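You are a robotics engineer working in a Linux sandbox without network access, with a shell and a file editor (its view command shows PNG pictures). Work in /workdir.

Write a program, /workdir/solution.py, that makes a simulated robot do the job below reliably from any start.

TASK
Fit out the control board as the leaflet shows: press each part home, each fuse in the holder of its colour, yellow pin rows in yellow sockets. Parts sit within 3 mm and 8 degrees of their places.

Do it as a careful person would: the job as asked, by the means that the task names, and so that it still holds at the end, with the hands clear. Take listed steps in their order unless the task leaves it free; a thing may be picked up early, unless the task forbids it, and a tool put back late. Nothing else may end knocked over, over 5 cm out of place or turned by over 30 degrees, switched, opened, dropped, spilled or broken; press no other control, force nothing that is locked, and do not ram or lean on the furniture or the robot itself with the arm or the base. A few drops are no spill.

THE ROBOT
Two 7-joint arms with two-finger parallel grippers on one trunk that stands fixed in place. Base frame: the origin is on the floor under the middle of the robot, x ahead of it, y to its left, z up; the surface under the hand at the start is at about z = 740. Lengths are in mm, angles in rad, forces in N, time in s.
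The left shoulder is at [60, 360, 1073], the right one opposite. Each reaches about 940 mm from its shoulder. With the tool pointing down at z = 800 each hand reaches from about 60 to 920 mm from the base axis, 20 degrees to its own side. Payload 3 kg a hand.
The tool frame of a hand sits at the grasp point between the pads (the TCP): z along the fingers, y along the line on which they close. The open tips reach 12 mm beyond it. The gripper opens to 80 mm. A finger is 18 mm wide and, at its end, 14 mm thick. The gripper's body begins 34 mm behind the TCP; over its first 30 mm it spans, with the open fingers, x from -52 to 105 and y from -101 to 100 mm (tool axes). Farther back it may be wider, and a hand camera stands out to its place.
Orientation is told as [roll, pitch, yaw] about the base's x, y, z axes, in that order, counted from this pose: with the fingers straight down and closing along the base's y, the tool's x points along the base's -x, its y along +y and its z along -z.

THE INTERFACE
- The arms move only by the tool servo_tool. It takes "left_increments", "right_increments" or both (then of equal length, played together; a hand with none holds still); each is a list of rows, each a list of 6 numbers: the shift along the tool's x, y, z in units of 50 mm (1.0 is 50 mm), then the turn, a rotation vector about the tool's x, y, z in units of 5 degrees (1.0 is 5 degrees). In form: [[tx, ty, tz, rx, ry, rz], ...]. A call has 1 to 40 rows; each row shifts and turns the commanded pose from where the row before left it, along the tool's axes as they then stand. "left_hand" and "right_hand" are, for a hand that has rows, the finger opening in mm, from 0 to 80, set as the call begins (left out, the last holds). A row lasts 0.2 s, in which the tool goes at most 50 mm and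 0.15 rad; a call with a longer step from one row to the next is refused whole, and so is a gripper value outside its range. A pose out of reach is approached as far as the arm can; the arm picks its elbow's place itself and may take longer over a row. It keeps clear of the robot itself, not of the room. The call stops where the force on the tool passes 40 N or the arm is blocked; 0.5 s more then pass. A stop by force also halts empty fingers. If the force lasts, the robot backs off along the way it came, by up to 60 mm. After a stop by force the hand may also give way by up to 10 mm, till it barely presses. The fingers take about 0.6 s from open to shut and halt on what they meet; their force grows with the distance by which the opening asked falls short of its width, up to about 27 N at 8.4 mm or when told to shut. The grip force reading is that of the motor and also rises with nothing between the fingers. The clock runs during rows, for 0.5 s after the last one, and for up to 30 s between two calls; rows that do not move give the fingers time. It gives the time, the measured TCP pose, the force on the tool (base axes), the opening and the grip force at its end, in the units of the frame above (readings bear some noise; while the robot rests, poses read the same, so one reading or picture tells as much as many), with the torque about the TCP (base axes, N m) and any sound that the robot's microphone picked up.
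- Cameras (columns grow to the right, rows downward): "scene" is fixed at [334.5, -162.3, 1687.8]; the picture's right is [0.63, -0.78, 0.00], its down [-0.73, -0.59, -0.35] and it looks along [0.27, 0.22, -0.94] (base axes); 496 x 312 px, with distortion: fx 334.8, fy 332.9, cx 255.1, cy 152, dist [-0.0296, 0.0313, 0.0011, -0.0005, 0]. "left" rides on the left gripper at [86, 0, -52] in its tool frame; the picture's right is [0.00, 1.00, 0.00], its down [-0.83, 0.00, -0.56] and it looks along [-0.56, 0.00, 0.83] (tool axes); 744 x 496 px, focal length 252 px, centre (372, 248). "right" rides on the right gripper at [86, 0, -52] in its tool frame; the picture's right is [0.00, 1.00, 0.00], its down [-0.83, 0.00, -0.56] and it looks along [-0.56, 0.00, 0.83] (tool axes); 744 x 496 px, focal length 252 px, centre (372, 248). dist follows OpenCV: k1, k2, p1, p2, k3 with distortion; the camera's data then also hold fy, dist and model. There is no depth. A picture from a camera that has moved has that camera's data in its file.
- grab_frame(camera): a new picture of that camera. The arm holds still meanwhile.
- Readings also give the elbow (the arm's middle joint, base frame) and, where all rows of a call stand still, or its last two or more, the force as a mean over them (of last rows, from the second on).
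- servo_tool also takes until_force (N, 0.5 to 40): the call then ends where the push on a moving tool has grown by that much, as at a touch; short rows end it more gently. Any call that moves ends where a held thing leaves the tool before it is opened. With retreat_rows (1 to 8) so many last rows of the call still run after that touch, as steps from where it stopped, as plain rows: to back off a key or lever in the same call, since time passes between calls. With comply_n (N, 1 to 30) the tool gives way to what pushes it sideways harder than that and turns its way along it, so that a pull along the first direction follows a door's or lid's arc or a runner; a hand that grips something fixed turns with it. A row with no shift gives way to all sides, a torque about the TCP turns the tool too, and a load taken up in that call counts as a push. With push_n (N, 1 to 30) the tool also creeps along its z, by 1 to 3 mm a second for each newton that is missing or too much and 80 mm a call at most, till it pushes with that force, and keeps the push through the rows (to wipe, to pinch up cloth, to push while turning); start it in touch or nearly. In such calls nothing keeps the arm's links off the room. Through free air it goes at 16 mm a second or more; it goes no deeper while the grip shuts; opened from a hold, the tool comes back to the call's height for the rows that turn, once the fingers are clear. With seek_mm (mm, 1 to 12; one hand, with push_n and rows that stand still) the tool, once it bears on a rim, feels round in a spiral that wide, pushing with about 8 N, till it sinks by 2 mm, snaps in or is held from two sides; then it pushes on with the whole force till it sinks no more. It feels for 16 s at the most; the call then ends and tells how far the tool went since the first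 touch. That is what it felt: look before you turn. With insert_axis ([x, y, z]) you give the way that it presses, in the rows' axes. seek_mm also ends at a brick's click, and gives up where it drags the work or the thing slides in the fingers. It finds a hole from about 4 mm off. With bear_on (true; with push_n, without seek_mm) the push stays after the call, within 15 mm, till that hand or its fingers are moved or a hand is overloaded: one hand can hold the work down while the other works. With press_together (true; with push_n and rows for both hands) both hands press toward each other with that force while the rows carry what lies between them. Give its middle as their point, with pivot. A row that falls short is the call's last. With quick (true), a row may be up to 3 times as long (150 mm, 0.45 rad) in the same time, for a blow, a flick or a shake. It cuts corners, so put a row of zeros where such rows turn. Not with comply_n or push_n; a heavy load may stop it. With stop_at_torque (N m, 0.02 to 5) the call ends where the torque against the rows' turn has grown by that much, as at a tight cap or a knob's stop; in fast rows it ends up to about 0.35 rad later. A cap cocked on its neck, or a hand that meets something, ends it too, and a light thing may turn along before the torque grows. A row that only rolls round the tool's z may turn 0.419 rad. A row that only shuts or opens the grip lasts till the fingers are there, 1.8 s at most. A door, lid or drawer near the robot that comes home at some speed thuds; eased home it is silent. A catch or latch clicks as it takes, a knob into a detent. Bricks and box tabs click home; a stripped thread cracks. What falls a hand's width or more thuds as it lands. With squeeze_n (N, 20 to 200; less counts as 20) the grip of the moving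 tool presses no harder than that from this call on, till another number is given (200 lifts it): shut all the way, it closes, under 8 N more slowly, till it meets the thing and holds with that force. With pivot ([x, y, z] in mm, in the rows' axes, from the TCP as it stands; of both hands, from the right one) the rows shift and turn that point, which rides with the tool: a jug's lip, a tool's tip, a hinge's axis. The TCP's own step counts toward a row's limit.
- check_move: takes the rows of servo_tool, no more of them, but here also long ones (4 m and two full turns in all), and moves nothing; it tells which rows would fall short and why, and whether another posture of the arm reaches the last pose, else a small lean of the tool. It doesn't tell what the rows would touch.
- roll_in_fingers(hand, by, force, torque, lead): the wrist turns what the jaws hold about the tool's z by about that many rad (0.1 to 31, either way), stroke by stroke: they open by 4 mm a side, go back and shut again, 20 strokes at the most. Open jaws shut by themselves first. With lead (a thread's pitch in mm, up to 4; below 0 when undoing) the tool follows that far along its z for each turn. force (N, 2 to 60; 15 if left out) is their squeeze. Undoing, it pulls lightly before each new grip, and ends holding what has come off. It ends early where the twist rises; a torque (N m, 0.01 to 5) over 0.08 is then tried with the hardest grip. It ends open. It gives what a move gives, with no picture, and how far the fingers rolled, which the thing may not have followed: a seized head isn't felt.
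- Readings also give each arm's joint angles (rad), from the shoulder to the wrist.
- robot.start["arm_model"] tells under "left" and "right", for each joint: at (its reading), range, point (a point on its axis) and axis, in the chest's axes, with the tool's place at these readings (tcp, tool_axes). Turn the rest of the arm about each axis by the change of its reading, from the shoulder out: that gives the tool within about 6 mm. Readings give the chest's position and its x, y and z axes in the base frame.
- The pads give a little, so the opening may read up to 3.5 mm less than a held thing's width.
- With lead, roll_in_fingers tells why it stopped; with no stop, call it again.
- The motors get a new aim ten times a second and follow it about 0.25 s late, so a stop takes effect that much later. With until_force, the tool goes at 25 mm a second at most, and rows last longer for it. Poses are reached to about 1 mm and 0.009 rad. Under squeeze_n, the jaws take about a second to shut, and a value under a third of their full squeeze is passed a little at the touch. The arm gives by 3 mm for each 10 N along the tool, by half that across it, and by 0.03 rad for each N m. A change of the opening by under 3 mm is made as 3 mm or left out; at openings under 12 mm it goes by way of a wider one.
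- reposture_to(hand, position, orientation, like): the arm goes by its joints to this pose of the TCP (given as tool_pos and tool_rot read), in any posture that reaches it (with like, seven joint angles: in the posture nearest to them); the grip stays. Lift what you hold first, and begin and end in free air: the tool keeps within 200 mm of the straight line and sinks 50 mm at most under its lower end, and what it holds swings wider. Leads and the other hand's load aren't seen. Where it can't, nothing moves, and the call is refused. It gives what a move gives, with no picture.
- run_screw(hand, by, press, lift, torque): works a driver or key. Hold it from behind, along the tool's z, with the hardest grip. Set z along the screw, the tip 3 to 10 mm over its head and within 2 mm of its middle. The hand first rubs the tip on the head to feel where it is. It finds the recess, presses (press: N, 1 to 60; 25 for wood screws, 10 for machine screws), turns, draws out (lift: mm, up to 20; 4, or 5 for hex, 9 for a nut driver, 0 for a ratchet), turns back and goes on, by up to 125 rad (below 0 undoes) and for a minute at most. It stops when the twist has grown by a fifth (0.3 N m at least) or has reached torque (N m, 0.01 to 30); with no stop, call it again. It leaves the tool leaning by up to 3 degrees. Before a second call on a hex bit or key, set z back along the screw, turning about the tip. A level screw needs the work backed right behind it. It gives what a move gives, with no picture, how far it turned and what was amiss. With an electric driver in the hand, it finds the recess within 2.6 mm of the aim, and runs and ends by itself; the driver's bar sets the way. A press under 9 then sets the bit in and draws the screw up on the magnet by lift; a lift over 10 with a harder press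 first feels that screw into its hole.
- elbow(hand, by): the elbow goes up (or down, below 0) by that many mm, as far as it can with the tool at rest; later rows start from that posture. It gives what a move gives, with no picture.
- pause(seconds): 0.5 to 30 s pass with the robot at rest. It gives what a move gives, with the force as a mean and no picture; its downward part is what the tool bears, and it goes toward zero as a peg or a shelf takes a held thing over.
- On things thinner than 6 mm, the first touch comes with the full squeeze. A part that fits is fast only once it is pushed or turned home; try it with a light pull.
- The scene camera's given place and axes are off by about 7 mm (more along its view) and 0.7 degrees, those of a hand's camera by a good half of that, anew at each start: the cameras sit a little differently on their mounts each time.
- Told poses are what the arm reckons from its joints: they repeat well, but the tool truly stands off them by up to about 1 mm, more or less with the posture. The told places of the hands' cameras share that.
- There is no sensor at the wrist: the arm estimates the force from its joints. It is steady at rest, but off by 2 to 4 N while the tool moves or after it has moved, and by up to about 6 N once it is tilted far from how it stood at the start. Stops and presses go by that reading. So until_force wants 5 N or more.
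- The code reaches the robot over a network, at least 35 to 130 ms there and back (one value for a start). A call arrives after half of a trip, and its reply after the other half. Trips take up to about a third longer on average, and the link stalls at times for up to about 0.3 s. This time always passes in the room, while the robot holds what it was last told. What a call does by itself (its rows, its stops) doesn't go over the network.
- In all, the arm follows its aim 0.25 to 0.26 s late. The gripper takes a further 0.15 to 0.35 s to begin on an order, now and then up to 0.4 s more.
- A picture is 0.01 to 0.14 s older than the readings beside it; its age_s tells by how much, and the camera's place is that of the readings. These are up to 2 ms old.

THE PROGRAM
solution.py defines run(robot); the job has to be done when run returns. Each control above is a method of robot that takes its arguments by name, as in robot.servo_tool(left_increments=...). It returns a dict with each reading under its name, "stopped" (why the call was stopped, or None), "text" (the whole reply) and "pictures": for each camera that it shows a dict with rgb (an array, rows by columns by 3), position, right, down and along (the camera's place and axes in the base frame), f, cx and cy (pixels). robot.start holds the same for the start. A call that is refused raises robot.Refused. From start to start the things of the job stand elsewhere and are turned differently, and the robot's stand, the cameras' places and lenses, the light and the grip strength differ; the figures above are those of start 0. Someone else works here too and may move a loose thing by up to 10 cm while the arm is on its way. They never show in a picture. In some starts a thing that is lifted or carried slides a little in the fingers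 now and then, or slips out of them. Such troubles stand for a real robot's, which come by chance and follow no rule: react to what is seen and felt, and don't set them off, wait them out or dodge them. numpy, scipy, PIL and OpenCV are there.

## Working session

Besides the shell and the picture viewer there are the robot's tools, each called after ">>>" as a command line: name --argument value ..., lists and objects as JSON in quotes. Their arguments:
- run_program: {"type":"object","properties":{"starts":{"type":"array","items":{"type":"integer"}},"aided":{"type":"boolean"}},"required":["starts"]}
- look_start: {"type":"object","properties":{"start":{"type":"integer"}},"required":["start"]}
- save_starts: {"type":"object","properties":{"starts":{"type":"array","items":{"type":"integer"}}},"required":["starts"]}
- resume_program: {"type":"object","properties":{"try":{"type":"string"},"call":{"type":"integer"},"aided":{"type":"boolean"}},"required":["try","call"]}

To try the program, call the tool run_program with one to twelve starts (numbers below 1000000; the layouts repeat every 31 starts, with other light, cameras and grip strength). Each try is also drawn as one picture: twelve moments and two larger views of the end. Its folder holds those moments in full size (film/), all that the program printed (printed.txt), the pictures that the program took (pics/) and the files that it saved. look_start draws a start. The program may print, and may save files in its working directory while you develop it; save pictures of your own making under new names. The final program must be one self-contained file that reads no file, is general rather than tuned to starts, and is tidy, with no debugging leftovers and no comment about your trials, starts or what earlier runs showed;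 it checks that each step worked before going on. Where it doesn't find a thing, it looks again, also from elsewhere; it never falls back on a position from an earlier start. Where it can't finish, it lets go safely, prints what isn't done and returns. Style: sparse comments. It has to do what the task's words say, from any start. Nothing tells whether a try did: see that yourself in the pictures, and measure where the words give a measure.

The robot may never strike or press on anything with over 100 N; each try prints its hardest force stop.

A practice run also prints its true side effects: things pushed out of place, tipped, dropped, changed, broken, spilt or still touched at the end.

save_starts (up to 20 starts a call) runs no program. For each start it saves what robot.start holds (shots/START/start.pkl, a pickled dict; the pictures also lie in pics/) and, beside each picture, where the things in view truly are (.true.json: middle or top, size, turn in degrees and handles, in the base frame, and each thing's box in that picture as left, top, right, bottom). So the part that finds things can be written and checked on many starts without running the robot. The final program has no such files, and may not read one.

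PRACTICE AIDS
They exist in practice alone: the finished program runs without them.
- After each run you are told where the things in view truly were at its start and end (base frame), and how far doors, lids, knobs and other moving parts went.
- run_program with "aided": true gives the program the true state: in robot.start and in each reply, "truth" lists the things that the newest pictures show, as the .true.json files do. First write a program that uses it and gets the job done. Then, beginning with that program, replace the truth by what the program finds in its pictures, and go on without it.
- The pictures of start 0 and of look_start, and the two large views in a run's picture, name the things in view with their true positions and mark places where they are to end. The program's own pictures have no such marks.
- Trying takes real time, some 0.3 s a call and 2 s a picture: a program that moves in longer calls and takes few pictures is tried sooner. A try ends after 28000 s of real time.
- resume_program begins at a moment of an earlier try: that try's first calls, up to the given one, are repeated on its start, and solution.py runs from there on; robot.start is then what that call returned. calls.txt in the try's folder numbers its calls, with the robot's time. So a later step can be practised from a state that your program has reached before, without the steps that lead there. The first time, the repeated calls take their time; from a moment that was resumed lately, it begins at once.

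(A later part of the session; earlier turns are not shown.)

```bash
cd /workdir; cat src/00_geometry.py src/10_shapes.py src/15_models.py src/20_vision.py
```

```text
"""Fits out the control board: finds each part, turns it upright between the hands and presses it home."""
from functools import cached_property
from itertools import product

import cv2
import numpy as np
from scipy.ndimage import maximum_filter
from scipy.optimize import least_squares
from scipy.sparse.csgraph import shortest_path
from scipy.spatial import ConvexHull
from scipy.spatial.transform import Rotation

HANDS = ("left", "right")
inv = np.linalg.inv
norm = np.linalg.norm


class Trouble(Exception):
    """A step did not work."""


class NoWay(Trouble):
    """A move is not possible, and was not made."""


# ---------------------------------------------------------------- geometry

def frame(rot=None, at=(0, 0, 0)):
    pose = np.eye(4)
    if rot is not None:
        pose[:3, :3] = rot
    pose[:3, 3] = at
    return pose


def shift(x=0.0, y=0.0, z=0.0):
    return frame(at=(x, y, z))


def turn(x=0.0, y=0.0, z=0.0):
    """A turn by a rotation vector given in degrees."""
    return exp(np.r_[np.radians([x, y, z]), 0, 0, 0])


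def exp(step):
    return frame(cv2.Rodrigues(np.array(step[:3], float))[0], step[3:6])


def log(pose):
    return np.r_[Rotation.from_matrix(pose[:3, :3]).as_rotvec(), pose[:3, 3]]


def apart(a, b):
    """Distance in mm and angle in degrees between two poses."""
    d = log(inv(a) @ b)
    return norm(d[3:]), np.degrees(norm(d[:3]))


def apply(pose, points):
    return np.asarray(points, float) @ pose[:3, :3].T + pose[:3, 3]


def placed(pose, at):
    return frame(pose[:3, :3], at)


def between(a, b, share):
    d = log(inv(a) @ b) * share
    return a @ exp(d)


def unit(v):
    return np.asarray(v, float) / norm(v)


def align(a, b):
    """The least turn that takes direction a to direction b."""
    return frame(Rotation.align_vectors([b], [a])[0].as_matrix())


def level(pose):
    return placed(align(pose[:3, 2], (0, 0, 1)) @ pose, pose[:3, 3])


def stiffness(degrees, mm):
    """Information matrix of a pose known to so many degrees and mm about and along its axes."""
    return np.diag(np.r_[np.radians(np.broadcast_to(degrees, 3)), np.broadcast_to(mm, 3)] ** -2.0)


def carry(pose):
    """Maps a small step of frame A, in its own axes, to that of the frame at A @ pose."""
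    rot, at = pose[:3, :3], pose[:3, 3]
    out = np.zeros((6, 6))
    out[:3, :3] = out[3:, 3:] = rot.T
    out[3:, :3] = -rot.T @ np.cross(np.eye(3), at)
    return out


DOWN = turn(y=180)


# ---------------------------------------------------------------- shapes

PAINT = {
    "white": (205, 205, 205), "black": (32, 32, 34), "grey": (120, 120, 123), "steel": (150, 148, 145),
    "gold": (165, 120, 45), "yellow": (205, 170, 35), "blue": (25, 55, 150), "navy": (15, 35, 105),
    "red": (190, 45, 42), "wine": (150, 40, 42), "purple": (70, 35, 115), "green": (75, 175, 100),
    "mint": (110, 210, 140), "slate": (65, 65, 70), "copper": (150, 100, 80), "ivory": (185, 185, 187),
    "finger": (150, 150, 147), "pad": (28, 27, 26), "screen": (14, 15, 22), "wood": (175, 140, 90),
    "yellow slot": (130, 105, 15), "black slot": (14, 14, 15), "red slot": (120, 25, 22),
    "blue slot": (15, 30, 95), "ivory slot": (85, 85, 87), "mint slot": (35, 110, 60),
}
PAINTS = list(PAINT)


def block(x, y, wide, deep, z0, z1, paint):
    return [(x + i * wide / 2, y + j * deep / 2) for i, j in ((-1, -1), (1, -1), (1, 1), (-1, 1))], z0, z1, paint


def wedge(y0, y1, front, back, z0, z1, paint):
    return [(-front / 2, y0), (front / 2, y0), (back / 2, y1), (-back / 2, y1)], z0, z1, paint


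def disc(x, y, radius, z0, z1, paint):
    a = np.arange(8) * np.pi / 4 + np.pi / 8
    return np.c_[x + radius * np.cos(a), y + radius * np.sin(a)], z0, z1, paint


def merged(prisms):
    """The same prisms, with rows of pins or fins as one block."""
    rows = {}
    for outline, z0, z1, paint in prisms:
        xs = np.array(outline)[:, 0]
        rows.setdefault((xs.min(), xs.max(), z0, z1, paint), []).append(outline)
    spans = {key: np.concatenate(row)[:, 1] for key, row in rows.items()}
    return [(row[0], *key[2:]) if len(row) == 1 else
            block(np.mean(key[:2]), (spans[key].min() + spans[key].max()) / 2, key[1] - key[0], np.ptp(spans[key]), *key[2:])
            for key, row in rows.items()]


class Shape:
    """A thing built of upright prisms (outline, bottom, top, paint); a flat prism is a mark on a top."""

    def __init__(self, prisms):
        verts, self.faces, normals, owner, paints, low, high = [], [], [], [], [], [], []
        for k, (outline, z0, z1, paint) in enumerate(prisms):
            outline, n, base = np.array(outline, float), len(outline), len(verts)
            verts += [(*p, z) for z in (z0, z1) for p in outline]
            sides = [(base + n + np.arange(n), (0, 0, 1))]
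            if z1 > z0:
                sides.append((base + np.arange(n), (0, 0, -1)))
                for i in range(n):
                    j = (i + 1) % n
                    dx, dy = outline[j] - outline[i]
                    sides.append((base + np.array([i, j, n + j, n + i]), unit((dy, -dx, 0))))
            for face, normal in sides:
                self.faces.append(face)
                normals.append(normal)
                owner.append(k)
                paints.append(PAINTS.index(paint))
            low.append((*outline.min(0), z0))
            high.append((*outline.max(0), z1))
        self.verts, self.normals, self.owner = np.array(verts), np.array(normals, float), np.array(owner)
        self.low, self.high = np.array(low), np.array(high)
        self.offsets = (self.normals * self.verts[[f[0] for f in self.faces]]).sum(1)
        axis = abs(self.normals).argmax(1)
        self.tints = np.array(paints) * 6 + axis * 2 + (self.normals[np.arange(len(axis)), axis] > 0)
        self.centre = (self.verts.min(0) + self.verts.max(0)) / 2
        self.radius = norm(self.verts - self.centre, axis=1).max()
        self.below = self.high[:, None] <= self.low[None] + 1e-6
        self.orders = {}

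    def order(self, eye):
        """The faces that look toward the eye, the hindmost first."""
        under, over = eye < self.high, eye > self.low
        key = under.tobytes() + over.tobytes()
        if key not in self.orders:
            above = self.below.transpose(1, 0, 2)
            hides = ((~self.below | under[:, None]) & (~above | over[:, None])).all(2)
            meshed = ~(self.below | above).any(2)
            hides = np.where(meshed, np.tri(len(hides), k=-1, dtype=bool), hides)
            np.fill_diagonal(hides, False)
            rank = np.zeros(len(hides), int)
            for _ in rank:
                new = (hides * (rank + 1)).max(1)
                if (new == rank).all():
                    break
                rank = new
            self.orders[key] = np.argsort(rank[self.owner], kind="stable")
        faces = self.orders[key]
        return faces[(self.normals @ eye > self.offsets + 1e-3)[faces]]


# ---------------------------------------------------------------- the things of the job
# A part's origin lies in the plane on which it seats, with its pins below; a socket's lies in its top.

def headers(half, y, count, pin=0.97, long=5.62):
    prisms, (low, high) = [], CARD
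    for x, paint in ((-half, "yellow"), (half, "black")):
        prisms += [block(x, y, 1.96, count * 2.54, 0, low, paint), block(x, y, 2.35, count * 2.54, high, high + 0.6, paint)]
        prisms += [block(x, y + (k - (count - 1) / 2) * 2.54, pin, pin, -long, 0, "gold") for k in range(count)]
    return prisms


def driver(root=6.89, wide=9.17, deep=14.13, fin=1.26):
    return headers(6.35, 0, 8) + [block(0, 0, 15.5, 20.24, *CARD, "white"), block(0, 0, wide, deep, CARD[1], root, "navy")] + [
        block(0, k * (deep - fin), wide, fin, root, 15.86, "navy") for k in np.linspace(-1, 1, 6) / 2]


def radio():
    return headers(8.89, -2, 8) + [
        block(0, 0, 20.54, 25.32, *CARD, "purple"), block(0, -4.47, 13.5, 15.57, CARD[1], 7.31, "steel"),
        block(0, 7.99, 13.06, 5.03, CARD[1], CARD[1], "copper")]


def display(top=8.04):
    return headers(16.51, 0, 4) + [
        block(0, 0, 36.89, 26.4, *CARD, "wine"), block(0, 0, 28.47, 22.26, CARD[1], top, "white"),
        block(0, 0, 25.02, 17.85, top, top, "screen")]


def fuse(paint, lip=10.32):
    return [block(side * 4.69, 0, 5.21, 0.89, -6.77, 0, "steel") for side in (-1, 1)] + [
        block(0, 0, 18.5, 3.9, 0, lip, paint), block(0, 0, 18.88, 4.94, lip, 12.37, paint)]


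def relay(wide=6.46, thick=1.02, long=9.02, x=5.43):
    return [block(-x, 0, wide, thick, -long, 0, "gold"), block(x, 0, thick, wide, -long, 0, "gold"),
            block(0, 0, 22.63, 15.37, 0, 23.29, "grey")]


def plug(top=13.66, deep=11.88):
    return [wedge(-3.19, 3.25, 13.68, 9.63, -8.03, 0, "green"), block(0, 0, 14.98, deep, 0, top, "green")] + [
        prism for side in (-1, 1) for prism in (disc(side * 3.85, 0, 1.71, top, top + 0.65, "steel"),
                                                block(side * 3.76, -deep / 2 - 1 / 20, 4.29, 1 / 10, 2.88, 8.01, "slate"))]


def strips(half, y, count):
    return [prism for x, paint in ((-half, "yellow"), (half, "black")) for prism in (
        block(x, y, 3.9, count * 2.54 + 1.11, -STRIP, 0, paint), block(x, y, 1.61, count * 2.54 - 0.69, 0, 0, paint + " slot"))]


def holder(paint):
    return [block(0, 0, 18.94, 8.24, -HOLDER, 0, paint)] + [
        block(side * 4.61, 0, 6.51, 1.86, 0, 0, paint + " slot") for side in (-1, 1)]


def relay_socket(x=5.51, long=14.13, wide=8.9, slot=7.44, slit=1.93):
    return [block(-x / 1 + (2 * x - wide / 2 - long / 2) / 2, 0, 2 * x - wide / 2 + long / 2, wide, -BASE, 0, "ivory"),
            block(x, 0, wide, long, -BASE, 0, "ivory"),
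            block(-x, 0, slot, slit, 0, 0, "ivory slot"), block(x, 0, slit, slot, 0, 0, "ivory slot")]


def plug_socket(outer=5.26, inner=3.45):
    return [wedge(-outer, outer, 19.8, 12.97, -SHROUD, 0, "mint"), wedge(-inner, inner, 14.46, 9.74, 0, 0, "mint slot")]


def finger(pad=9.36, root=-5.03, tip=10.34, knee=-22.23, outer=26.09, inner=17.95, half=8.31, wide=8.04):
    """Its x is the tool's y from the pad's face, its y the tool's z."""
    return [([(0, root), (pad, root), (pad, tip), (0, tip)], -half, half, "pad"),
            ([(pad, root), (14.81, root), (14.41, tip), (pad, tip)], -half, half, "finger"),
            ([(inner, knee), (outer, knee), (16.15, root), (7.95, root)], -wide, wide, "finger"),
            ([(inner, -34), (outer, -34), (outer, knee), (inner, knee)], -wide, wide, "finger"),
            ([(12, -34), (inner, -34), (inner, knee), (13, knee)], -wide, wide, "finger")]


CARD = 2.45, 4.17
STRIP, HOLDER, BASE, SHROUD = 7.65, 9.1, 9.85, 7.84
FINGER = Shape(finger())
PARTS = {"driver": driver(), "radio": radio(), "red fuse": fuse("red"), "blue fuse": fuse("blue"), "relay": relay(),
         "display": display(), "plug": plug()}

# The seats in the leaflet's order, on the board whose origin is the middle of its top face.
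SEATS = [("driver", strips(6.35, 0, 8), (-60 + 29 * k, 32, STRIP)) for k in range(4)] + [
    ("radio", strips(8.89, -2, 8), (59.94, 31.97, STRIP)),
    ("red fuse", holder("red"), (-21.17, -2.65, HOLDER)), ("blue fuse", holder("blue"), (11.84, -2.75, HOLDER)),
    ("relay", relay_socket(), (-57.7, -2.56, BASE)), ("display", strips(16.51, 0, 4), (53.91, -21.74, STRIP))] + [
    ("plug", plug_socket(), (-62.16 + 29 * k, -37.56, SHROUD)) for k in range(3)]
MARKS = [(Shape(prisms), shift(*at)) for _, prisms, at in SEATS]
MARKS += [(Shape([block(0, 0, 11.74, 11.09, 0, 0.46, "slate")]), shift(19.74, -43.87))]
MARKS += [(Shape([disc(0, 0, 2.61, 0, 1.06, "white")]), shift(x * 75.89, y * 50.89)) for x in (-1, 1) for y in (-1, 1)]

KIT_TOP, TABLE_TOP = -12.2, -26.2
NESTS = [([block(0, 0, 8.66, 18.08, 0, 10.51, "slate")], (x, y)) for x in (-234.92, -183.13) for y in (8.1, 65.91)]
NESTS += [([block(0, 0, 13.4, 23.2, 0, 10.5, "slate")], (-127.6, 66.2)),
          ([block(0, 0, 28.5, 23.2, 0, 10.5, "slate")], (-134.7, -2.6))]
NESTS += [([block(0, 0, 21.13, 7.44, 0, 7.94, "slate")], (x, 60.53)) for x in (140.1, 194.72)]
NESTS += [([block(0, side * 5.74, 23.27, 2.18, 0, 10.35, "slate") for side in (-1, 1)]
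           + [block(side * 10.72, 0, 2.32, 9, 0, 9.66, "slate") for side in (-1, 1)], (164.72, 3.63))]
NESTS += [([wedge(-6.3, 7.53, 22.47, 15.13, 0, 8.16, "slate")], (x, -59.3)) for x in (130.19, 179.63, 229.52)]
NESTS = [(Shape(prisms), shift(*at, KIT_TOP + 0.4)) for prisms, at in NESTS]
TRAY = Shape([block(0, 0, 176, 126, KIT_TOP, -2, "black")] + [
    block(x * 88, y * 61, 16, 22, KIT_TOP, y / 100, "slate") for x in (-1, 1) for y in (-1, 1)])


def fingers(width):
    """The two fingers as things in the tool's frame."""
    return [(FINGER, turn(z=yaw) @ shift(y=width / 2) @ frame(np.eye(3)[:, [1, 2, 0]])) for yaw in (0, 180)]


# ---------------------------------------------------------------- fitting shapes to pictures

GREY, WOOD = unit((1, 1, 1)), unit((196, 160, 108))
WARM = unit(WOOD - GREY * (WOOD @ GREY))


def paint_priors():
    colours = np.array(list(PAINT.values()), float)
    springs = []
    for colour in colours:
        along = unit(colour)
        pale = np.ones(3) - along * along.sum()
        spring = 0.04 * np.eye(3) + 1.2 * (np.eye(3) - np.outer(along, along))
        if norm(pale) > 0.2:
            spring -= 0.85 * np.outer(unit(pale), unit(pale))
        else:
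            spring -= 0.8 * np.outer(WARM, WARM)
        springs.append(spring)
    return colours, np.array(springs)


COLOURS, SPRINGS = paint_priors()
GLOSS = np.array([1 if paint in ("grey", "steel", "screen", "wood") else 0.6 for paint in PAINTS], np.float32)


def blurred(image, sigma):
    return cv2.GaussianBlur(image, (0, 0), sigma, borderType=cv2.BORDER_REPLICATE)


def strangeness(image, wooden=0.5):
    """How far each pixel's colour is from that of the grey table (wooden 0), the kit board (1) or either."""
    light, warmth = image @ GREY, image @ WARM
    limit = light * (WOOD @ WARM) / (WOOD @ GREY)
    excess = warmth - np.clip(warmth, np.where(wooden > 0.99, 0.5, -0.25) * limit, np.where(wooden < 0.01, 0.5, 1.9) * limit)
    off = np.maximum(abs(image @ np.cross(GREY, WARM)) - 0.03 * light, 0)
    return np.hypot(excess, off).astype(np.float32)


def lattice(pose, xs, ys):
    x, y = np.meshgrid(xs, ys)
    return apply(pose, np.stack([x, y, 0 * x], -1))


class View:
    """A picture with the pose of its camera; things that stand in it are listed as (shape, pose)."""

    def __init__(self, image, pose, focal, centre, blur=1.0, things=()):
        self.image, self.pose, self.focal, self.centre = image, pose, focal, np.array(centre, float)
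        self.blur, self.things = blur, list(things)

    def project(self, points):
        p = apply(inv(self.pose), points)
        return p[..., :2] / np.maximum(p[..., 2:], 1.0) * self.focal + self.centre

    def sees(self, point, border=15):
        u, v = self.project(point)
        return border < u < self.image.shape[1] - border and border < v < BODY_ROW - border

    def sample(self, points, image=None):
        """What the picture, or a map of the same size, shows at a grid of points; NaN where it shows nothing."""
        uv = self.project(points).astype(np.float32) - 0.5
        image = (self.image if image is None else image)[:BODY_ROW]
        return cv2.remap(image, uv[..., 0], uv[..., 1], cv2.INTER_LINEAR, borderValue=(np.nan,) * 3)

    def covered(self, things, border):
        mask = np.zeros(self.image.shape[:2], np.uint8)
        for shape, pose in things:
            points = apply(pose, shape.verts)
            if apply(inv(self.pose), points)[:, 2].min() > 5:
                for k in np.unique(shape.owner):
                    corners = np.concatenate([shape.faces[f] for f in np.flatnonzero(shape.owner == k)])
                    cv2.fillConvexPoly(mask, cv2.convexHull(self.project(points[corners]).astype(np.int32)), 1)
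        return cv2.dilate(mask, np.ones((2 * border + 1,) * 2)) > 0

    def ground(self, pixel, z):
        ray = self.pose[:3, :3] @ np.r_[(np.asarray(pixel) - self.centre) / self.focal, 1]
        return self.pose[:3, 3] + ray * (z - self.pose[2, 3]) / ray[2]


BODY_ROW = 440  # below this row a hand camera sees its own gripper
ECHO = 16  # neighbouring pixels err alike, so about this many count as one


class Patch:
    """A window of a view, in which a shape is drawn and compared with what the camera saw."""

    def __init__(self, view, shape, points, border=8, step=1, fine=3, things=None, plain=0.0, strict=0.05, lead=None):
        uv = view.project(points)
        low = np.maximum(np.floor(uv.min(0)) - border, 0).astype(int)
        high = np.minimum(np.ceil(uv.max(0)) + border, (view.image.shape[1], BODY_ROW)).astype(int)
        self.w, self.h = w, h = np.maximum(high - low, 0) // step
        self.empty = min(w, h) < 6
        if self.empty:
            return
        self.view, self.shape, self.step, self.fine, self.strict = view, shape, step, fine, strict
        crop = view.image[low[1]:low[1] + h * step, low[0]:low[0] + w * step]
        self.image = blurred(cv2.resize(crop, (w, h), interpolation=cv2.INTER_AREA), 0.6)
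        self.blur = np.hypot(view.blur / step, 0.6)
        self.focal = view.focal * fine / step
        self.centre = (view.centre - low) * fine / step - 0.5
        self.cell = (np.arange(h * fine)[:, None] // fine * w + np.arange(w * fine) // fine).astype(np.int32)
        self.to_camera, self.lead = inv(view.pose), np.eye(4) if lead is None else lead
        self.scale = 9 + 0.09 * float(np.median(self.image.mean(2)))
        self.backdrop = np.zeros(self.cell.shape, np.int32)
        self.depth = np.zeros(self.cell.shape, np.float32)
        tints = [-1]
        for k, (thing, pose) in enumerate(view.things if things is None else things):
            middle = apply(self.to_camera @ pose, thing.centre)
            slant = np.hypot(1, middle[:2] / max(middle[2], 1))
            span = thing.radius * slant * view.focal / max(middle[2] - thing.radius, 1)
            if (abs(view.project(apply(pose, thing.centre)) - (low + high) / 2) > (high - low) / 2 + span).any():
                continue
            labels, planes = self.draw(thing, self.to_camera @ pose)
            rows, cols = np.nonzero(labels)
            face = labels[rows, cols].astype(int) - 1
            near = self.nearness(planes[face], rows, cols)
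            keep = near > self.depth[rows, cols]
            rows, cols = rows[keep], cols[keep]
            self.depth[rows, cols] = near[keep]
            self.backdrop[rows, cols] = face[keep] + len(tints)
            tints += list(thing.tints + 6 * len(PAINTS) * (k + 1))
        self.first = len(tints)
        self.hidden = bool(self.depth.any())
        kinds, self.group = np.unique(np.r_[tints, shape.tints], return_inverse=True)
        self.paint = kinds // 6 % len(PAINTS)
        self.gloss = GLOSS[self.paint] if step < 3 else np.maximum(GLOSS[self.paint] * 2 - 1.2, 0)
        self.floor = (self.paint == PAINTS.index("wood")) | (kinds < 0)
        self.gloss[self.floor] = 1
        wood = (self.floor & (kinds > 0))[self.group[self.backdrop]].astype(np.float32)
        wooden = cv2.blur(cv2.resize(wood, (w, h), interpolation=cv2.INTER_AREA), (1 + 6 // step | 1,) * 2)
        self.strange = plain * np.minimum(strangeness(self.image, wooden), 3 * self.scale) ** 2

    def draw(self, shape, pose):
        rot, at = pose[:3, :3], pose[:3, 3]
        p = shape.verts @ rot.T + at
        uv = p[:, :2] / np.maximum(p[:, 2:], 5.0) * self.focal + self.centre
        uv = np.round(uv * 16).astype(np.int32)
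        labels = np.zeros(self.cell.shape, np.uint16)
        if p[:, 2].min() > 5:
            for k in shape.order(-at @ rot):
                cv2.fillConvexPoly(labels, uv[shape.faces[k]], int(k) + 1, cv2.LINE_8, 4)
        normals = shape.normals @ rot.T
        reach = shape.offsets + normals @ at
        return labels, normals / np.where(abs(reach) < 1e-3, 1e-3, reach)[:, None]

    def nearness(self, planes, rows, cols):
        x, y = (cols - self.centre[0]) / self.focal, (rows - self.centre[1]) / self.focal
        return planes[:, 0] * x + planes[:, 1] * y + planes[:, 2]

    def colours(self, cover, groups, wanted, weight):
        """Colours of the face groups: those that explain the picture best while keeping near their paint."""
        n = len(groups)
        springs = SPRINGS[self.paint[groups]] * (self.strict * cover.sum(0) * ~self.floor[groups] + 1)[:, None, None]
        paints = COLOURS[self.paint[groups]]
        pull = np.einsum("kij,kj->ki", springs, paints)
        weighted = cover.T * weight
        system = np.zeros((3 * n + 1, 3 * n + 1))
        system[:-1, :-1] = np.kron(weighted @ cover, np.eye(3))
        index = np.arange(3 * n).reshape(n, 3)
        system[index[:, :, None], index[:, None, :]] += springs
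        system[:-1, -1] = system[-1, :-1] = -pull.ravel()
        system[-1, -1] = (pull * paints).sum() + 1e-3
        answer = np.linalg.solve(system, np.r_[(weighted @ wanted).ravel(), 0])
        colours = answer[:-1].reshape(n, 3)
        off = colours - answer[-1] * paints
        return colours.astype(np.float32), np.einsum("ki,kij,kj->", off, springs, off)

    def gain(self, pose):
        """The share of the misfit that the shape at this pose takes away."""
        return 1 - self.compare(pose, False)[0] / self.compare(None, False)[0]

    def compare(self, pose, slope=True):
        """The misfit at this pose and, with slope, its normal equations for a step in the shape's axes."""
        w, h, fine = self.w, self.h, self.fine
        seen = shift(z=-1000) if pose is None else self.to_camera @ pose @ self.lead
        labels, planes = self.draw(self.shape, seen)
        if self.hidden:
            rows, cols = np.nonzero((labels > 0) & (self.depth > 0))
            behind = self.nearness(planes[labels[rows, cols] - 1], rows, cols) < self.depth[rows, cols]
            labels[rows[behind], cols[behind]] = 0
        tags = self.group[np.where(labels > 0, labels + (self.first - 1), self.backdrop)]
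        groups = np.flatnonzero(np.bincount(np.r_[0, tags.ravel()]))
        self.area = np.count_nonzero(labels) / fine ** 2
        slope = slope and self.area >= 3
        index = np.zeros(len(self.paint), np.int32)
        index[groups] = np.arange(len(groups))
        tags, n = index[tags], len(groups)
        cover = np.bincount((self.cell * n + tags).ravel(), minlength=w * h * n).astype(np.float32)
        cover = blurred(cover.reshape(h, w, n) / fine ** 2, self.blur).reshape(h, w, n)
        bare = cover[..., :1]
        clear = np.clip(cv2.erode(bare, np.ones((3, 3))) * 10 - 9, 0, 1)
        sure = (clear / (1 + self.strange / 40) + 1e-7).astype(np.float32)[..., None]
        stack = np.concatenate([self.image * sure, sure], 2)
        wide = cv2.resize(blurred(cv2.resize(stack, None, fx=0.25, fy=0.25, interpolation=cv2.INTER_AREA), 2), (w, h))
        stack = blurred(stack, 2.0) + 0.02 * wide
        ground = (stack[..., :3] / stack[..., 3:]).reshape(-1, 3)
        uncovered = cover.reshape(-1, n) @ self.floor[groups]
        cover, bare = cover.reshape(-1, n)[:, 1:], bare.reshape(-1, 1)
        wanted = self.image.reshape(-1, 3) - bare * ground
        weight = np.ones(w * h, np.float32)
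        inside = np.clip(cover.max(1, initial=0, keepdims=True) * 10 - 9, 0, 1)
        gloss = cover @ self.gloss[groups[1:], None] / (blurred(inside.reshape(h, w), 2).reshape(-1, 1) + 0.1)
        for _ in range(2):
            colours, strain = self.colours(cover, groups[1:], wanted, weight)
            miss = wanted - cover @ colours
            miss -= gloss * blurred((miss * inside).reshape(h, w, 3), 2).reshape(-1, 3)
            size = (miss * miss).sum(1) / (3 * self.scale ** 2)
            weight = 1 / np.sqrt(1 + size)
        self.miss = miss
        cost = (2 / weight - 2).sum() + (strain + uncovered @ self.strange.ravel()) / (3 * self.scale ** 2)
        if not slope:
            return cost, np.zeros((6, 6)), np.zeros(6)

        # Each step between two drawn samples is a bit of edge that moves with the nearer surface.
        palette = np.r_[np.zeros((1, 3), np.float32), colours]
        span = 1 / np.maximum(apply(seen, self.shape.centre)[2] + np.array([1, -1]) * self.shape.radius, 5)
        cells, values = [], []
        for axis, (dr, dc) in enumerate(((0, 1), (1, 0))):
            rows, cols = np.nonzero(tags[dr:, dc:] != tags[:h * fine - dr, :w * fine - dc])
            near, moves, shades = [], [], []
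            for r, c in ((rows, cols), (rows + dr, cols + dc)):
                face = labels[r, c].astype(int)
                own = np.clip(self.nearness(planes[face - 1], r, c), *span)
                near.append(np.where(face > 0, own, self.depth[r, c]))
                moves.append(face > 0)
                shades.append(np.where(tags[r, c, None] > 0, palette[tags[r, c]], ground[self.cell[r, c]]))
            keep = np.where(near[0] > near[1], moves[0], moves[1])
            rows, cols, close = rows[keep], cols[keep], np.maximum(*near)[keep, None]
            ray = np.c_[(cols - self.centre[0]) / self.focal, (rows - self.centre[1]) / self.focal, np.ones(len(rows))]
            push = (np.eye(3)[axis] - ray[:, axis, None] * np.eye(3)[2]) * close * self.focal @ seen[:3, :3]
            lever = (ray / close - seen[:3, 3]) @ seen[:3, :3]
            flow = np.c_[np.cross(lever, push), push]
            values.append(((shades[0] - shades[1])[keep, :, None] * flow[:, None]).reshape(-1, 18))
            cells.append(self.cell[rows, cols])
        spots = (np.concatenate(cells)[:, None] * 18 + np.arange(18)).ravel()
        change = np.bincount(spots, np.concatenate(values).ravel(), w * h * 18).astype(np.float32)
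        change = blurred(change.reshape(h, w, 18) / fine ** 2, self.blur).reshape(-1, 6)
        weighted = change.T * (np.repeat(weight, 3) / (3 * self.scale ** 2))
        link = carry(self.lead)
        return cost, link.T @ (weighted @ change) @ link, link.T @ (weighted @ miss.ravel())


def fit(patches, pose, prior, slack=0.0, rounds=12):
    """Moves a pose till the patches match. prior is (pose, information); each view may be off by slack mm.

    Returns the pose, its misfit and the information that the pictures gave on it."""
    patches = [p for p in patches if not p.empty]
    centre, spring = prior[0], prior[1] * ECHO
    views = list(dict.fromkeys(p.view for p in patches))
    n = 6 + 3 * len(views)
    give = ECHO * max(slack, 1e-3) ** -2
    offsets, best, gain = np.zeros((len(views), 3)), None, 1.0
    for _ in range(rounds + 1):
        system, pull = np.diag(np.r_[np.zeros(6), np.full(n - 6, give)]), np.r_[np.zeros(6), -give * offsets.ravel()]
        away = log(inv(pose) @ centre)
        cost = away @ spring @ away + give * (offsets ** 2).sum()
        for patch in patches:
            k = views.index(patch.view)
            misfit, square, slope = patch.compare(pose @ shift(*offsets[k]))
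            link = np.eye(6, n)
            link[3:, 6 + 3 * k:9 + 3 * k] = np.eye(3)
            system += link.T @ square @ link
            pull += link.T @ slope
            cost += misfit
        if best is None or cost < best[1]:
            known = system[:6, :6] - system[:6, 6:] @ np.linalg.solve(system[6:, 6:], system[6:, :6])
            system[:6, :6] += spring
            pull[:6] += spring @ away
            step = np.linalg.solve(system + 0.002 * np.diag(np.diag(system)), pull)
            best, gain = (pose, cost, known, offsets), min(gain * 1.5, 2.0)
            if max(abs(step[:3]).max() * 15, abs(step[3:]).max()) < 0.01:
                break
        else:
            gain /= 3
            if gain < 0.15:
                break
        pose = best[0] @ exp(gain * step[:6])
        offsets = best[3] + gain * step[6:].reshape(-1, 3)
    return best[:3]
```

```bash
cd /workdir; cat src/30_boxes.py src/40_arms.py src/45_hands.py src/50_cell.py
```

```text
# ---------------------------------------------------------------- keeping clear

class Boxes:
    """Boxes with rounded edges; poses may have a leading axis for many placements of the same set."""

    def __init__(self, poses, sizes):
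        self.poses, self.sizes = np.asarray(poses, float), np.asarray(sizes, float)

    @staticmethod
    def spanning(*spans):
        """Each span is x0, x1, y0, y1, z0, z1 and perhaps a radius that is added all round."""
        spans = np.array([(*span, 0)[:7] for span in spans], float)
        low, high = spans[:, 0:6:2], spans[:, 1:6:2]
        return Boxes([shift(*middle) for middle in (low + high) / 2], np.c_[abs(high - low) / 2, spans[:, 6]])

    @staticmethod
    def around(shape):
        """The solids of a shape; rows of pins and fins count as one."""
        rows = {}
        for low, high in zip(shape.low, shape.high):
            if high[2] > low[2]:
                rows.setdefault((low[0], high[0], low[2], high[2]), []).extend((low[1], high[1]))
        return Boxes.spanning(*((x0, x1, min(ys), max(ys), z0, z1) for (x0, x1, z0, z1), ys in rows.items()))

    @staticmethod
    def joined(sets):
        lead = np.broadcast_shapes(*(s.poses.shape[:-3] for s in sets))
        poses = [np.broadcast_to(s.poses, lead + s.poses.shape[-3:]) for s in sets]
        sizes = [np.broadcast_to(s.sizes, lead + s.sizes.shape[-2:]) for s in sets]
        return Boxes(np.concatenate(poses, -3), np.concatenate(sizes, -2))

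    def __add__(self, other):
        return Boxes.joined([self, other])

    def __getitem__(self, index):
        return Boxes(self.poses[index], self.sizes[index] if self.sizes.ndim > 2 else self.sizes)

    def at(self, pose):
        return Boxes(np.asarray(pose)[..., None, :, :] @ self.poses, self.sizes)

    def grown(self, margin):
        return Boxes(self.poses, self.sizes + (0, 0, 0, margin))

    def gap(self, other, cap=30.0):
        """For each placement, no more than the true distance between the two sets, and at most cap."""
        both = self + other
        k = self.poses.shape[-3]
        poses, sizes = both.poses.reshape(-1, *both.poses.shape[-3:]), both.sizes.reshape(-1, *both.sizes.shape[-2:])
        reach = norm(sizes[..., :3], axis=-1) + sizes[..., 3]
        middles = poses[..., :3, 3].astype(np.float32)
        spread = norm(middles[:, :k, None] - middles[:, None, k:], axis=-1)
        n, i, j = np.nonzero(spread - reach[:, :k, None] - reach[:, None, k:] < cap)
        a, b, ha, hb = poses[n, i], poses[n, j + k], sizes[n, i], sizes[n, j + k]
        line = b[:, :3, 3] - a[:, :3, 3]
        t, s = np.einsum("nij,ni->nj", a[:, :3, :3], line), np.einsum("nij,ni->nj", b[:, :3, :3], line)
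        rough = np.maximum(norm(np.maximum(abs(t) - ha[:, :3], 0), axis=1) - norm(hb[:, :3], axis=1),
                           norm(np.maximum(abs(s) - hb[:, :3], 0), axis=1) - norm(ha[:, :3], axis=1))
        rims = ha[:, 3] + hb[:, 3]
        near = rough - rims < cap
        n, a, b, ha, hb, t, s, rough, rims = (v[near] for v in (n, a, b, ha[:, :3], hb[:, :3], t, s, rough, rims))
        rot = a[:, :3, :3].transpose(0, 2, 1) @ b[:, :3, :3]
        size, p, q = abs(rot), [1, 2, 0], [2, 0, 1]
        faces = np.c_[abs(t) - ha - (size * hb[:, None]).sum(2), abs(s) - hb - (size * ha[..., None]).sum(1)]
        edges = (abs(t[:, q, None] * rot[:, p] - t[:, p, None] * rot[:, q]) - ha[:, p, None] * size[:, q]
                 - ha[:, q, None] * size[:, p] - hb[:, None, p] * size[..., q] - hb[:, None, q] * size[..., p])
        length = np.sqrt(np.maximum(1 - rot * rot, 0))
        edges = np.where(length > 0.01, edges / np.maximum(length, 0.01), -1e9).reshape(-1, 9)
        out = np.full(len(poses), float(cap))
        np.minimum.at(out, n, np.c_[faces, edges, np.where(rough > 0, rough, -1e9)].max(1) - rims)
        return out.reshape(both.poses.shape[:-3])


PALM = Boxes.spanning((-16, 16, -97, 97, -110, -38, 4), (-52, -17, -17, 17, -83, -44), (17, 112, -16, 16, -90, -47),
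                      (-4, 4, -4, 4, -245, -150, 47))


PAD_HALF, PAD_ROOT, PAD_TIP = 9.0, -5.0, 12.5
STANDOFF = 32.0


def finger_boxes(narrow, wide=None, swept=False):
    """The room that the fingers take at any opening from narrow to wide; swept adds the pads' way in."""
    inner = np.asarray(narrow, float)[..., None] / 2
    outer = inner if wide is None else np.asarray(wide, float)[..., None] / 2
    half, y0, y1, z0, z1 = np.array([(PAD_HALF, 0, 14.5, -34 if swept else PAD_ROOT, PAD_TIP), (9.5, 7, 20.5, -13, -5),
                                     (10.5, 9, 26.5, -34, -13)] * 2).T
    y0, y1 = np.broadcast_arrays(y0 + inner, y1 + outer)
    poses, sizes = np.tile(np.eye(4), y0.shape + (1, 1)), np.zeros(y0.shape + (4,))
    poses[..., 1, 3], poses[..., 2, 3] = (y0 + y1) / 2 * np.repeat([1, -1], 3), (z0 + z1) / 2
    sizes[..., 0], sizes[..., 1], sizes[..., 2] = half, (y1 - y0) / 2, (z1 - z0) / 2
    return Boxes(poses, sizes)


# ---------------------------------------------------------------- arms

class Chain:
    """The joints of one arm; every method works on many postures at once."""

    def __init__(self, model, chest):
        self.rest = np.array(model["at"])
        self.low, self.high = np.array(model["range"]).T
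        self.points = apply(chest, model["point"])
        self.axes = np.array(model["axis"]) @ chest[:3, :3].T
        self.axes /= norm(self.axes, axis=1)[:, None]
        self.tool = chest @ frame(Rotation.from_matrix(np.transpose(model["tool_axes"])).as_matrix(), model["tcp"])
        self.cross = np.cross(np.eye(3), self.axes[:, None])

    def forward(self, q):
        """Tool poses, and a point on each joint's axis with that axis."""
        angle = (np.atleast_2d(q) - self.rest)[..., None, None]
        moves = np.zeros(angle.shape[:2] + (4, 4))
        moves[..., :3, :3] = np.eye(3) + np.sin(angle) * self.cross + (1 - np.cos(angle)) * (self.cross @ self.cross)
        moves[..., :3, 3] = self.points - (moves[..., :3, :3] @ self.points[..., None])[..., 0]
        moves[..., 3, 3] = 1
        for k in range(1, 7):
            moves[:, k] = moves[:, k - 1] @ moves[:, k]
        rot = moves[..., :3, :3]
        points = (rot @ self.points[..., None])[..., 0] + moves[..., :3, 3]
        return moves[:, 6] @ self.tool, points, (rot @ self.axes[..., None])[..., 0]

    def solve(self, targets, seeds, rounds=30):
        """Postures near the seeds that reach the targets, and whether each does."""
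        q, middle, half = np.array(seeds, float), (self.high + self.low) / 2, (self.high - self.low) / 2
        for k in range(rounds + 1):
            tool, points, axes = self.forward(q)
            spin = Rotation.from_matrix(targets[..., :3, :3] @ tool[:, :3, :3].transpose(0, 2, 1)).as_rotvec()
            miss = np.c_[spin, (targets[..., :3, 3] - tool[:, :3, 3]) / 250]
            if k == rounds:
                return q, norm(miss, axis=1) < 0.003
            slopes = np.concatenate([axes, np.cross(axes, tool[:, None, :3, 3] - points) / 250], 2)
            ease = (0.1 * (seeds - q) - 0.25 * ((q - middle) / half) ** 7) * (k < rounds - 6)
            miss -= np.einsum("nji,nj->ni", slopes, ease)
            square = slopes.transpose(0, 2, 1) @ slopes + 0.002 * np.eye(6)
            step = ease + (slopes @ np.linalg.solve(square, miss[..., None]))[..., 0]
            step /= np.maximum(abs(step).max(1, keepdims=True) / 0.5, 1)
            q = np.clip(q + step, self.low + 0.08, self.high - 0.08)

    def links(self, q):
        """Balls that cover the arm from the shoulder to the wrist."""
        _, points, axes = self.forward(q)
        shoulder, elbow, wrist = points[:, 0], points[:, 3], points[:, 5]
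        balls = [(shoulder + (elbow - shoulder) * s, 85) for s in (0, 0.5, 1)]
        balls += [(elbow + (wrist - elbow) * s, 78) for s in (0.25, 0.5, 0.75)]
        balls += [(wrist + axes[:, 5] * s, 62) for s in (-55, 0, 55)]
        poses = np.tile(np.eye(4), (len(points), len(balls), 1, 1))
        poses[..., :3, 3] = np.stack([middle for middle, _ in balls], 1)
        return Boxes(poses, [(0, 0, 0, radius) for _, radius in balls])

    def strain(self, q):
        """How awkward postures are: near a joint's end, stretched out, or with the elbow low or turned in."""
        room = np.minimum(q - self.low, self.high - q)
        _, points, _ = self.forward(q)
        inward = (points[:, 0, 1] - points[:, 3, 1]) * np.sign(points[:, 0, 1])
        low = points[:, 0, 2] + 100 - points[:, 3, 2]
        return ((np.maximum(1 - room / 0.45, 0) ** 2).sum(1) * 4 + np.maximum(0.95 - q[:, 3], 0) * 8
                + np.maximum(inward - 120, 0) / 50 + np.maximum(low, 0) / 70)


def camera_pose(picture):
    axes = np.transpose([picture["right"], picture["down"], picture["along"]])
    return frame(Rotation.from_matrix(axes).as_matrix(), picture["position"])


class Hand:
    """One arm with its gripper and its camera."""

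    def __init__(self, robot, name, readings):
        self.robot, self.name, self.readings = robot, name, readings
        chest = frame(np.transpose(readings["chest axes"]), readings["chest position"])
        self.chain = Chain(readings["arm_model"][name], chest)
        self.side = side = 1 if name == "left" else -1
        arms = (-0.4, 0.8, 1, 1.8, 0, 1), (-0.4, 0.8, 1, 1.8, -1.5, 1.4), (0.3, 0.3, 0, 2.1, 0, 1), (
            0.6, 0.8, -1, 1.8, -1.5, 1.4)
        self.seeds = np.array([(*np.multiply(arm, (side, 1) * 3), roll) for arm in arms for roll in (-2.7, -0.8, 1.1)])
        self.base, self.tip = np.eye(4), np.eye(4)
        self.aim, self.held = self.pose, None
        self.told_mount = inv(self.pose) @ camera_pose(robot.start["pictures"][name])
        self.mount, self.blur, self.gain = self.told_mount, 0.8, np.ones(3)

    @property
    def pose(self):
        turned = Rotation.from_euler("xyz", self.readings[self.name + "_tool_rot"]).as_matrix()
        return self.base @ frame(turned, self.readings[self.name + "_tool_pos"]) @ DOWN @ self.tip

    @property
    def joints(self):
        return np.array(self.readings[self.name + "_joint angles"])

    @property
    def width(self):
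        return self.readings[self.name + "_gripper_width"]

    @property
    def force(self):
        return np.array(self.readings[self.name + "_contact_force"])

    def call(self, control, **arguments):
        try:
            reply = getattr(self.robot, control)(**arguments)
        except self.robot.Refused as refusal:
            raise NoWay(f"the {self.name} arm refused: {refusal}")
        self.readings.update(reply)
        return reply["stopped"]

    def play(self, rows, opening=None, **options):
        if opening is not None:
            options[self.name + "_hand"] = float(opening)
        return self.call("servo_tool", **{self.name + "_increments": np.array(rows, float).tolist()}, **options)

    def slide(self, target, stride=35, **options):
        """Moves the tool straight to a pose; tells why it stopped short, if it did."""
        lag = log(inv(self.pose) @ self.aim)
        start = self.pose @ exp(np.r_[np.clip(lag[:3], -0.006, 0.006), np.clip(lag[3:], -0.6, 0.6)])
        way = log(inv(start) @ target)
        n = int(min(max(norm(way[3:]) / stride, norm(way[:3]) / 0.12) + 1, 40))
        rows = [np.r_[way[3:] @ exp(way * k / n)[:3, :3] / 50, np.degrees(way[:3]) / 5] / n for k in range(n)]
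        stopped = self.play(rows, **options)
        self.aim = self.pose if stopped else target
        return stopped

    def swing(self, target, posture):
        """Moves the tool to a pose by the joints."""
        told = inv(self.base) @ target @ inv(self.tip)
        roll, pitch, yaw = Rotation.from_matrix((told @ DOWN @ turn(y=1e-3))[:3, :3]).as_euler("xyz")
        stopped = self.call("reposture_to", hand=self.name, position=told[:3, 3].tolist(),
                            orientation=[roll, pitch, yaw], like=posture.tolist())
        self.aim = self.pose if stopped else target
        return stopped

    def grip(self, opening, **options):
        return self.play([np.zeros(6)], opening, **options)

    def body(self, tool, opening=None):
        boxes = PALM + finger_boxes(self.width if opening is None else opening)
        return (boxes + self.held.kind.boxes.at(self.held.pose) if self.held else boxes).at(tool)

    def look(self, picture=None):
        picture = picture or self.robot.grab_frame(camera=self.name)["pictures"][self.name]
        tool = self.base @ camera_pose(picture) @ inv(self.told_mount) @ self.tip
        image = (picture["rgb"] * self.gain).astype(np.float32)
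        view = View(image, tool @ self.mount, picture["f"], (picture["cx"], picture["cy"]), self.blur)
        view.tool, view.width = tool, self.width
        view.things = [(shape, tool @ lead) for shape, lead in fingers(self.width)]
        return view

    def facing(self, point, distance, yaw, lean):
        """The tool pose from which the camera looks at a point; lean 0 is straight down."""
        camera = turn(z=yaw) @ turn(y=-lean) @ frame(np.array([[0, 1, 0], [1, 0, 0], [0, 0, -1]]))
        return shift(*point) @ camera @ shift(z=-distance) @ inv(self.mount)


# ---------------------------------------------------------------- getting about

TABLE = 740.0
SWING_ROOM = 14.0
LUMP = Boxes.spanning((-16, 16, -16, 16, -6, 20))


class Cell:
    """The two hands and all that they have to keep clear of."""

    def __init__(self, robot):
        readings = dict(robot.start)
        self.hands = left, right = [Hand(robot, name, readings) for name in HANDS]
        left.other, right.other = right, left
        self.fixed = Boxes.spanning((200, 1400, -900, 900, 600, TABLE + 170), (790, 1400, -900, 900, 600, TABLE + 290))
        self.loose, self.unknown = [], []

    def scenery(self, without=None):
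        return Boxes.joined([self.fixed] + [part.kind.boxes.at(part.pose) for part in self.loose if part is not without]
                            + [LUMP.at(shift(*at)) for at in self.unknown])

    def surroundings(self, hand, without=None):
        other = hand.other
        return self.scenery(without) + other.body(other.pose) + other.chain.links(other.joints)[0]

    @staticmethod
    def room(hand, q, obstacles):
        return (hand.body(hand.chain.forward(q)[0]) + hand.chain.links(q)).gap(obstacles)

    @staticmethod
    def postures(hand, targets, obstacles, near=None):
        """The best posture for each target, and its cost; that is infinite where there is none."""
        near = hand.joints if near is None else near
        seeds = np.r_[[near], hand.seeds]
        q, found = hand.chain.solve(np.repeat(targets, len(seeds), 0), np.tile(seeds, (len(targets), 1)))
        cost = np.where(found, hand.chain.strain(q) + 0.25 * abs(q - near).max(1) + 0.1 * norm(q - near, axis=1), np.inf)
        if found.any():
            room = hand.chain.links(q[found]).gap(obstacles)
            cost[found] += np.where(room > 8, (30 - room) / 10, np.inf)
        best = cost.reshape(len(targets), -1).argmin(1) + np.arange(len(targets)) * len(seeds)
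        return q[best], cost[best]

    def passable(self, hand, a, b, obstacles):
        share = np.linspace(0, 1, int(abs(b - a) @ (45, 45, 35, 35, 16, 16, 8)) + 3)[:, None]
        q = a + (b - a) * share
        path, room = hand.chain.forward(q)[0][:, :3, 3], self.room(hand, q, obstacles)
        stray = norm(path - path[0] - (path[-1] - path[0]) * share, axis=1).max()
        sag = min(path[0, 2], path[-1, 2]) - path[:, 2].min()
        tight = np.minimum(room[0] + 0.1 * norm(path - path[0], axis=1), room[-1] + 0.1 * norm(path - path[-1], axis=1))
        return stray < (90 if hand.held else 160) and sag < 40 and (room > np.minimum(tight - 1.5, SWING_ROOM)).all()

    def waypoints(self, hand, goal, obstacles):
        line = hand.joints + (goal - hand.joints) * np.array([0, 0.33, 0.67, 1])[:, None]
        tools = hand.chain.forward(line)[0]
        ends = tools[[0, -1], :3, 3]
        targets = [tools @ shift(z=-70)] + [shift(x, y * hand.side, z) @ tools for x, y, z in (
            (0, 0, 50), (-30, 0, 120), (-110, 0, 70), (0, 120, 40), (-100, 160, 140))]
        targets += [[placed(tool, ends[0] + (ends[1] - ends[0]) * k / 3 + (-20, 0, 60)) for k, tool in enumerate(tools)],
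                    [placed(tool, (470, 230 * hand.side, TABLE + 240)) for tool in tools]]
        q, found = hand.chain.solve(np.concatenate(targets), np.tile(line, (len(targets), 1)))
        q = np.r_[q[found], line[1:3]]
        return q[self.room(hand, q, obstacles) > SWING_ROOM]

    def travel(self, hand, target, posture=None):
        """Takes a hand through free air to a pose."""
        obstacles = self.surroundings(hand)
        if posture is None:
            (posture,), (cost,) = self.postures(hand, target[None], obstacles)
            if cost == np.inf:
                raise NoWay(f"the {hand.name} hand cannot reach {target[:3, 3].round()}")
        nodes = np.r_[[posture, hand.joints], self.waypoints(hand, posture, obstacles)]
        times, sound, here = 0.8 + 1.3 * abs(nodes[:, None] - nodes).max(2), set(), 1
        while here:
            before = shortest_path(times, indices=0, return_predecessors=True)[1]
            if before[here] < 0:
                raise NoWay(f"the {hand.name} hand finds no way to {target[:3, 3].round()}")
            a, b = here, before[here]
            while a and ((a, b) in sound or self.passable(hand, nodes[a], nodes[b], obstacles)):
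                sound.add((a, b))
                a, b = b, before[b]
            if not a:
                a, b = here, before[here]
                try:
                    stopped = hand.swing(hand.chain.forward(nodes[b])[0][0] if b else target, nodes[b])
                except NoWay:
                    stopped = None
                else:
                    here = b
                if stopped:
                    raise Trouble(f"the {hand.name} hand was stopped: {stopped}")
            times[a, b] = times[b, a] = 0

    def choose(self, hand, targets, costs=0.0, room=SWING_ROOM):
        """Goes to the best of some poses that is free; tells which, or None."""
        targets, obstacles = np.array(targets), self.surroundings(hand)
        costs = np.where(hand.body(targets).gap(obstacles) > room, costs, np.inf)
        free = np.argsort(costs, kind="stable")[:min(np.isfinite(costs).sum(), 60)]
        if len(free):
            q, effort = self.postures(hand, targets[free], obstacles)
            total = effort + costs[free]
            for k in np.argsort(total)[:min(np.isfinite(total).sum(), 3)]:
                try:
                    self.travel(hand, targets[free[k]], q[k])
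                    return free[k]
                except NoWay:
                    pass

    def park(self, hand):
        spot = np.array([420, 340 * hand.side, TABLE + 230])
        if norm(hand.pose[:3, 3] - spot) > 30:
            poses = [shift(*spot) @ turn(z=yaw) @ DOWN for yaw in range(-120, 121, 30)]
            if self.choose(hand, poses, abs(np.arange(-4, 5)) * 0.1) is None:
                raise Trouble(f"the {hand.name} hand cannot get out of the way")

    def clear_away(self, hand, at):
        """Parks a hand if it might be in the way of work at a spot."""
        if (hand.pose[1, 3] - at[1]) * hand.side < 330 or hand.pose[2, 3] < TABLE + 100:
            self.park(hand)
```

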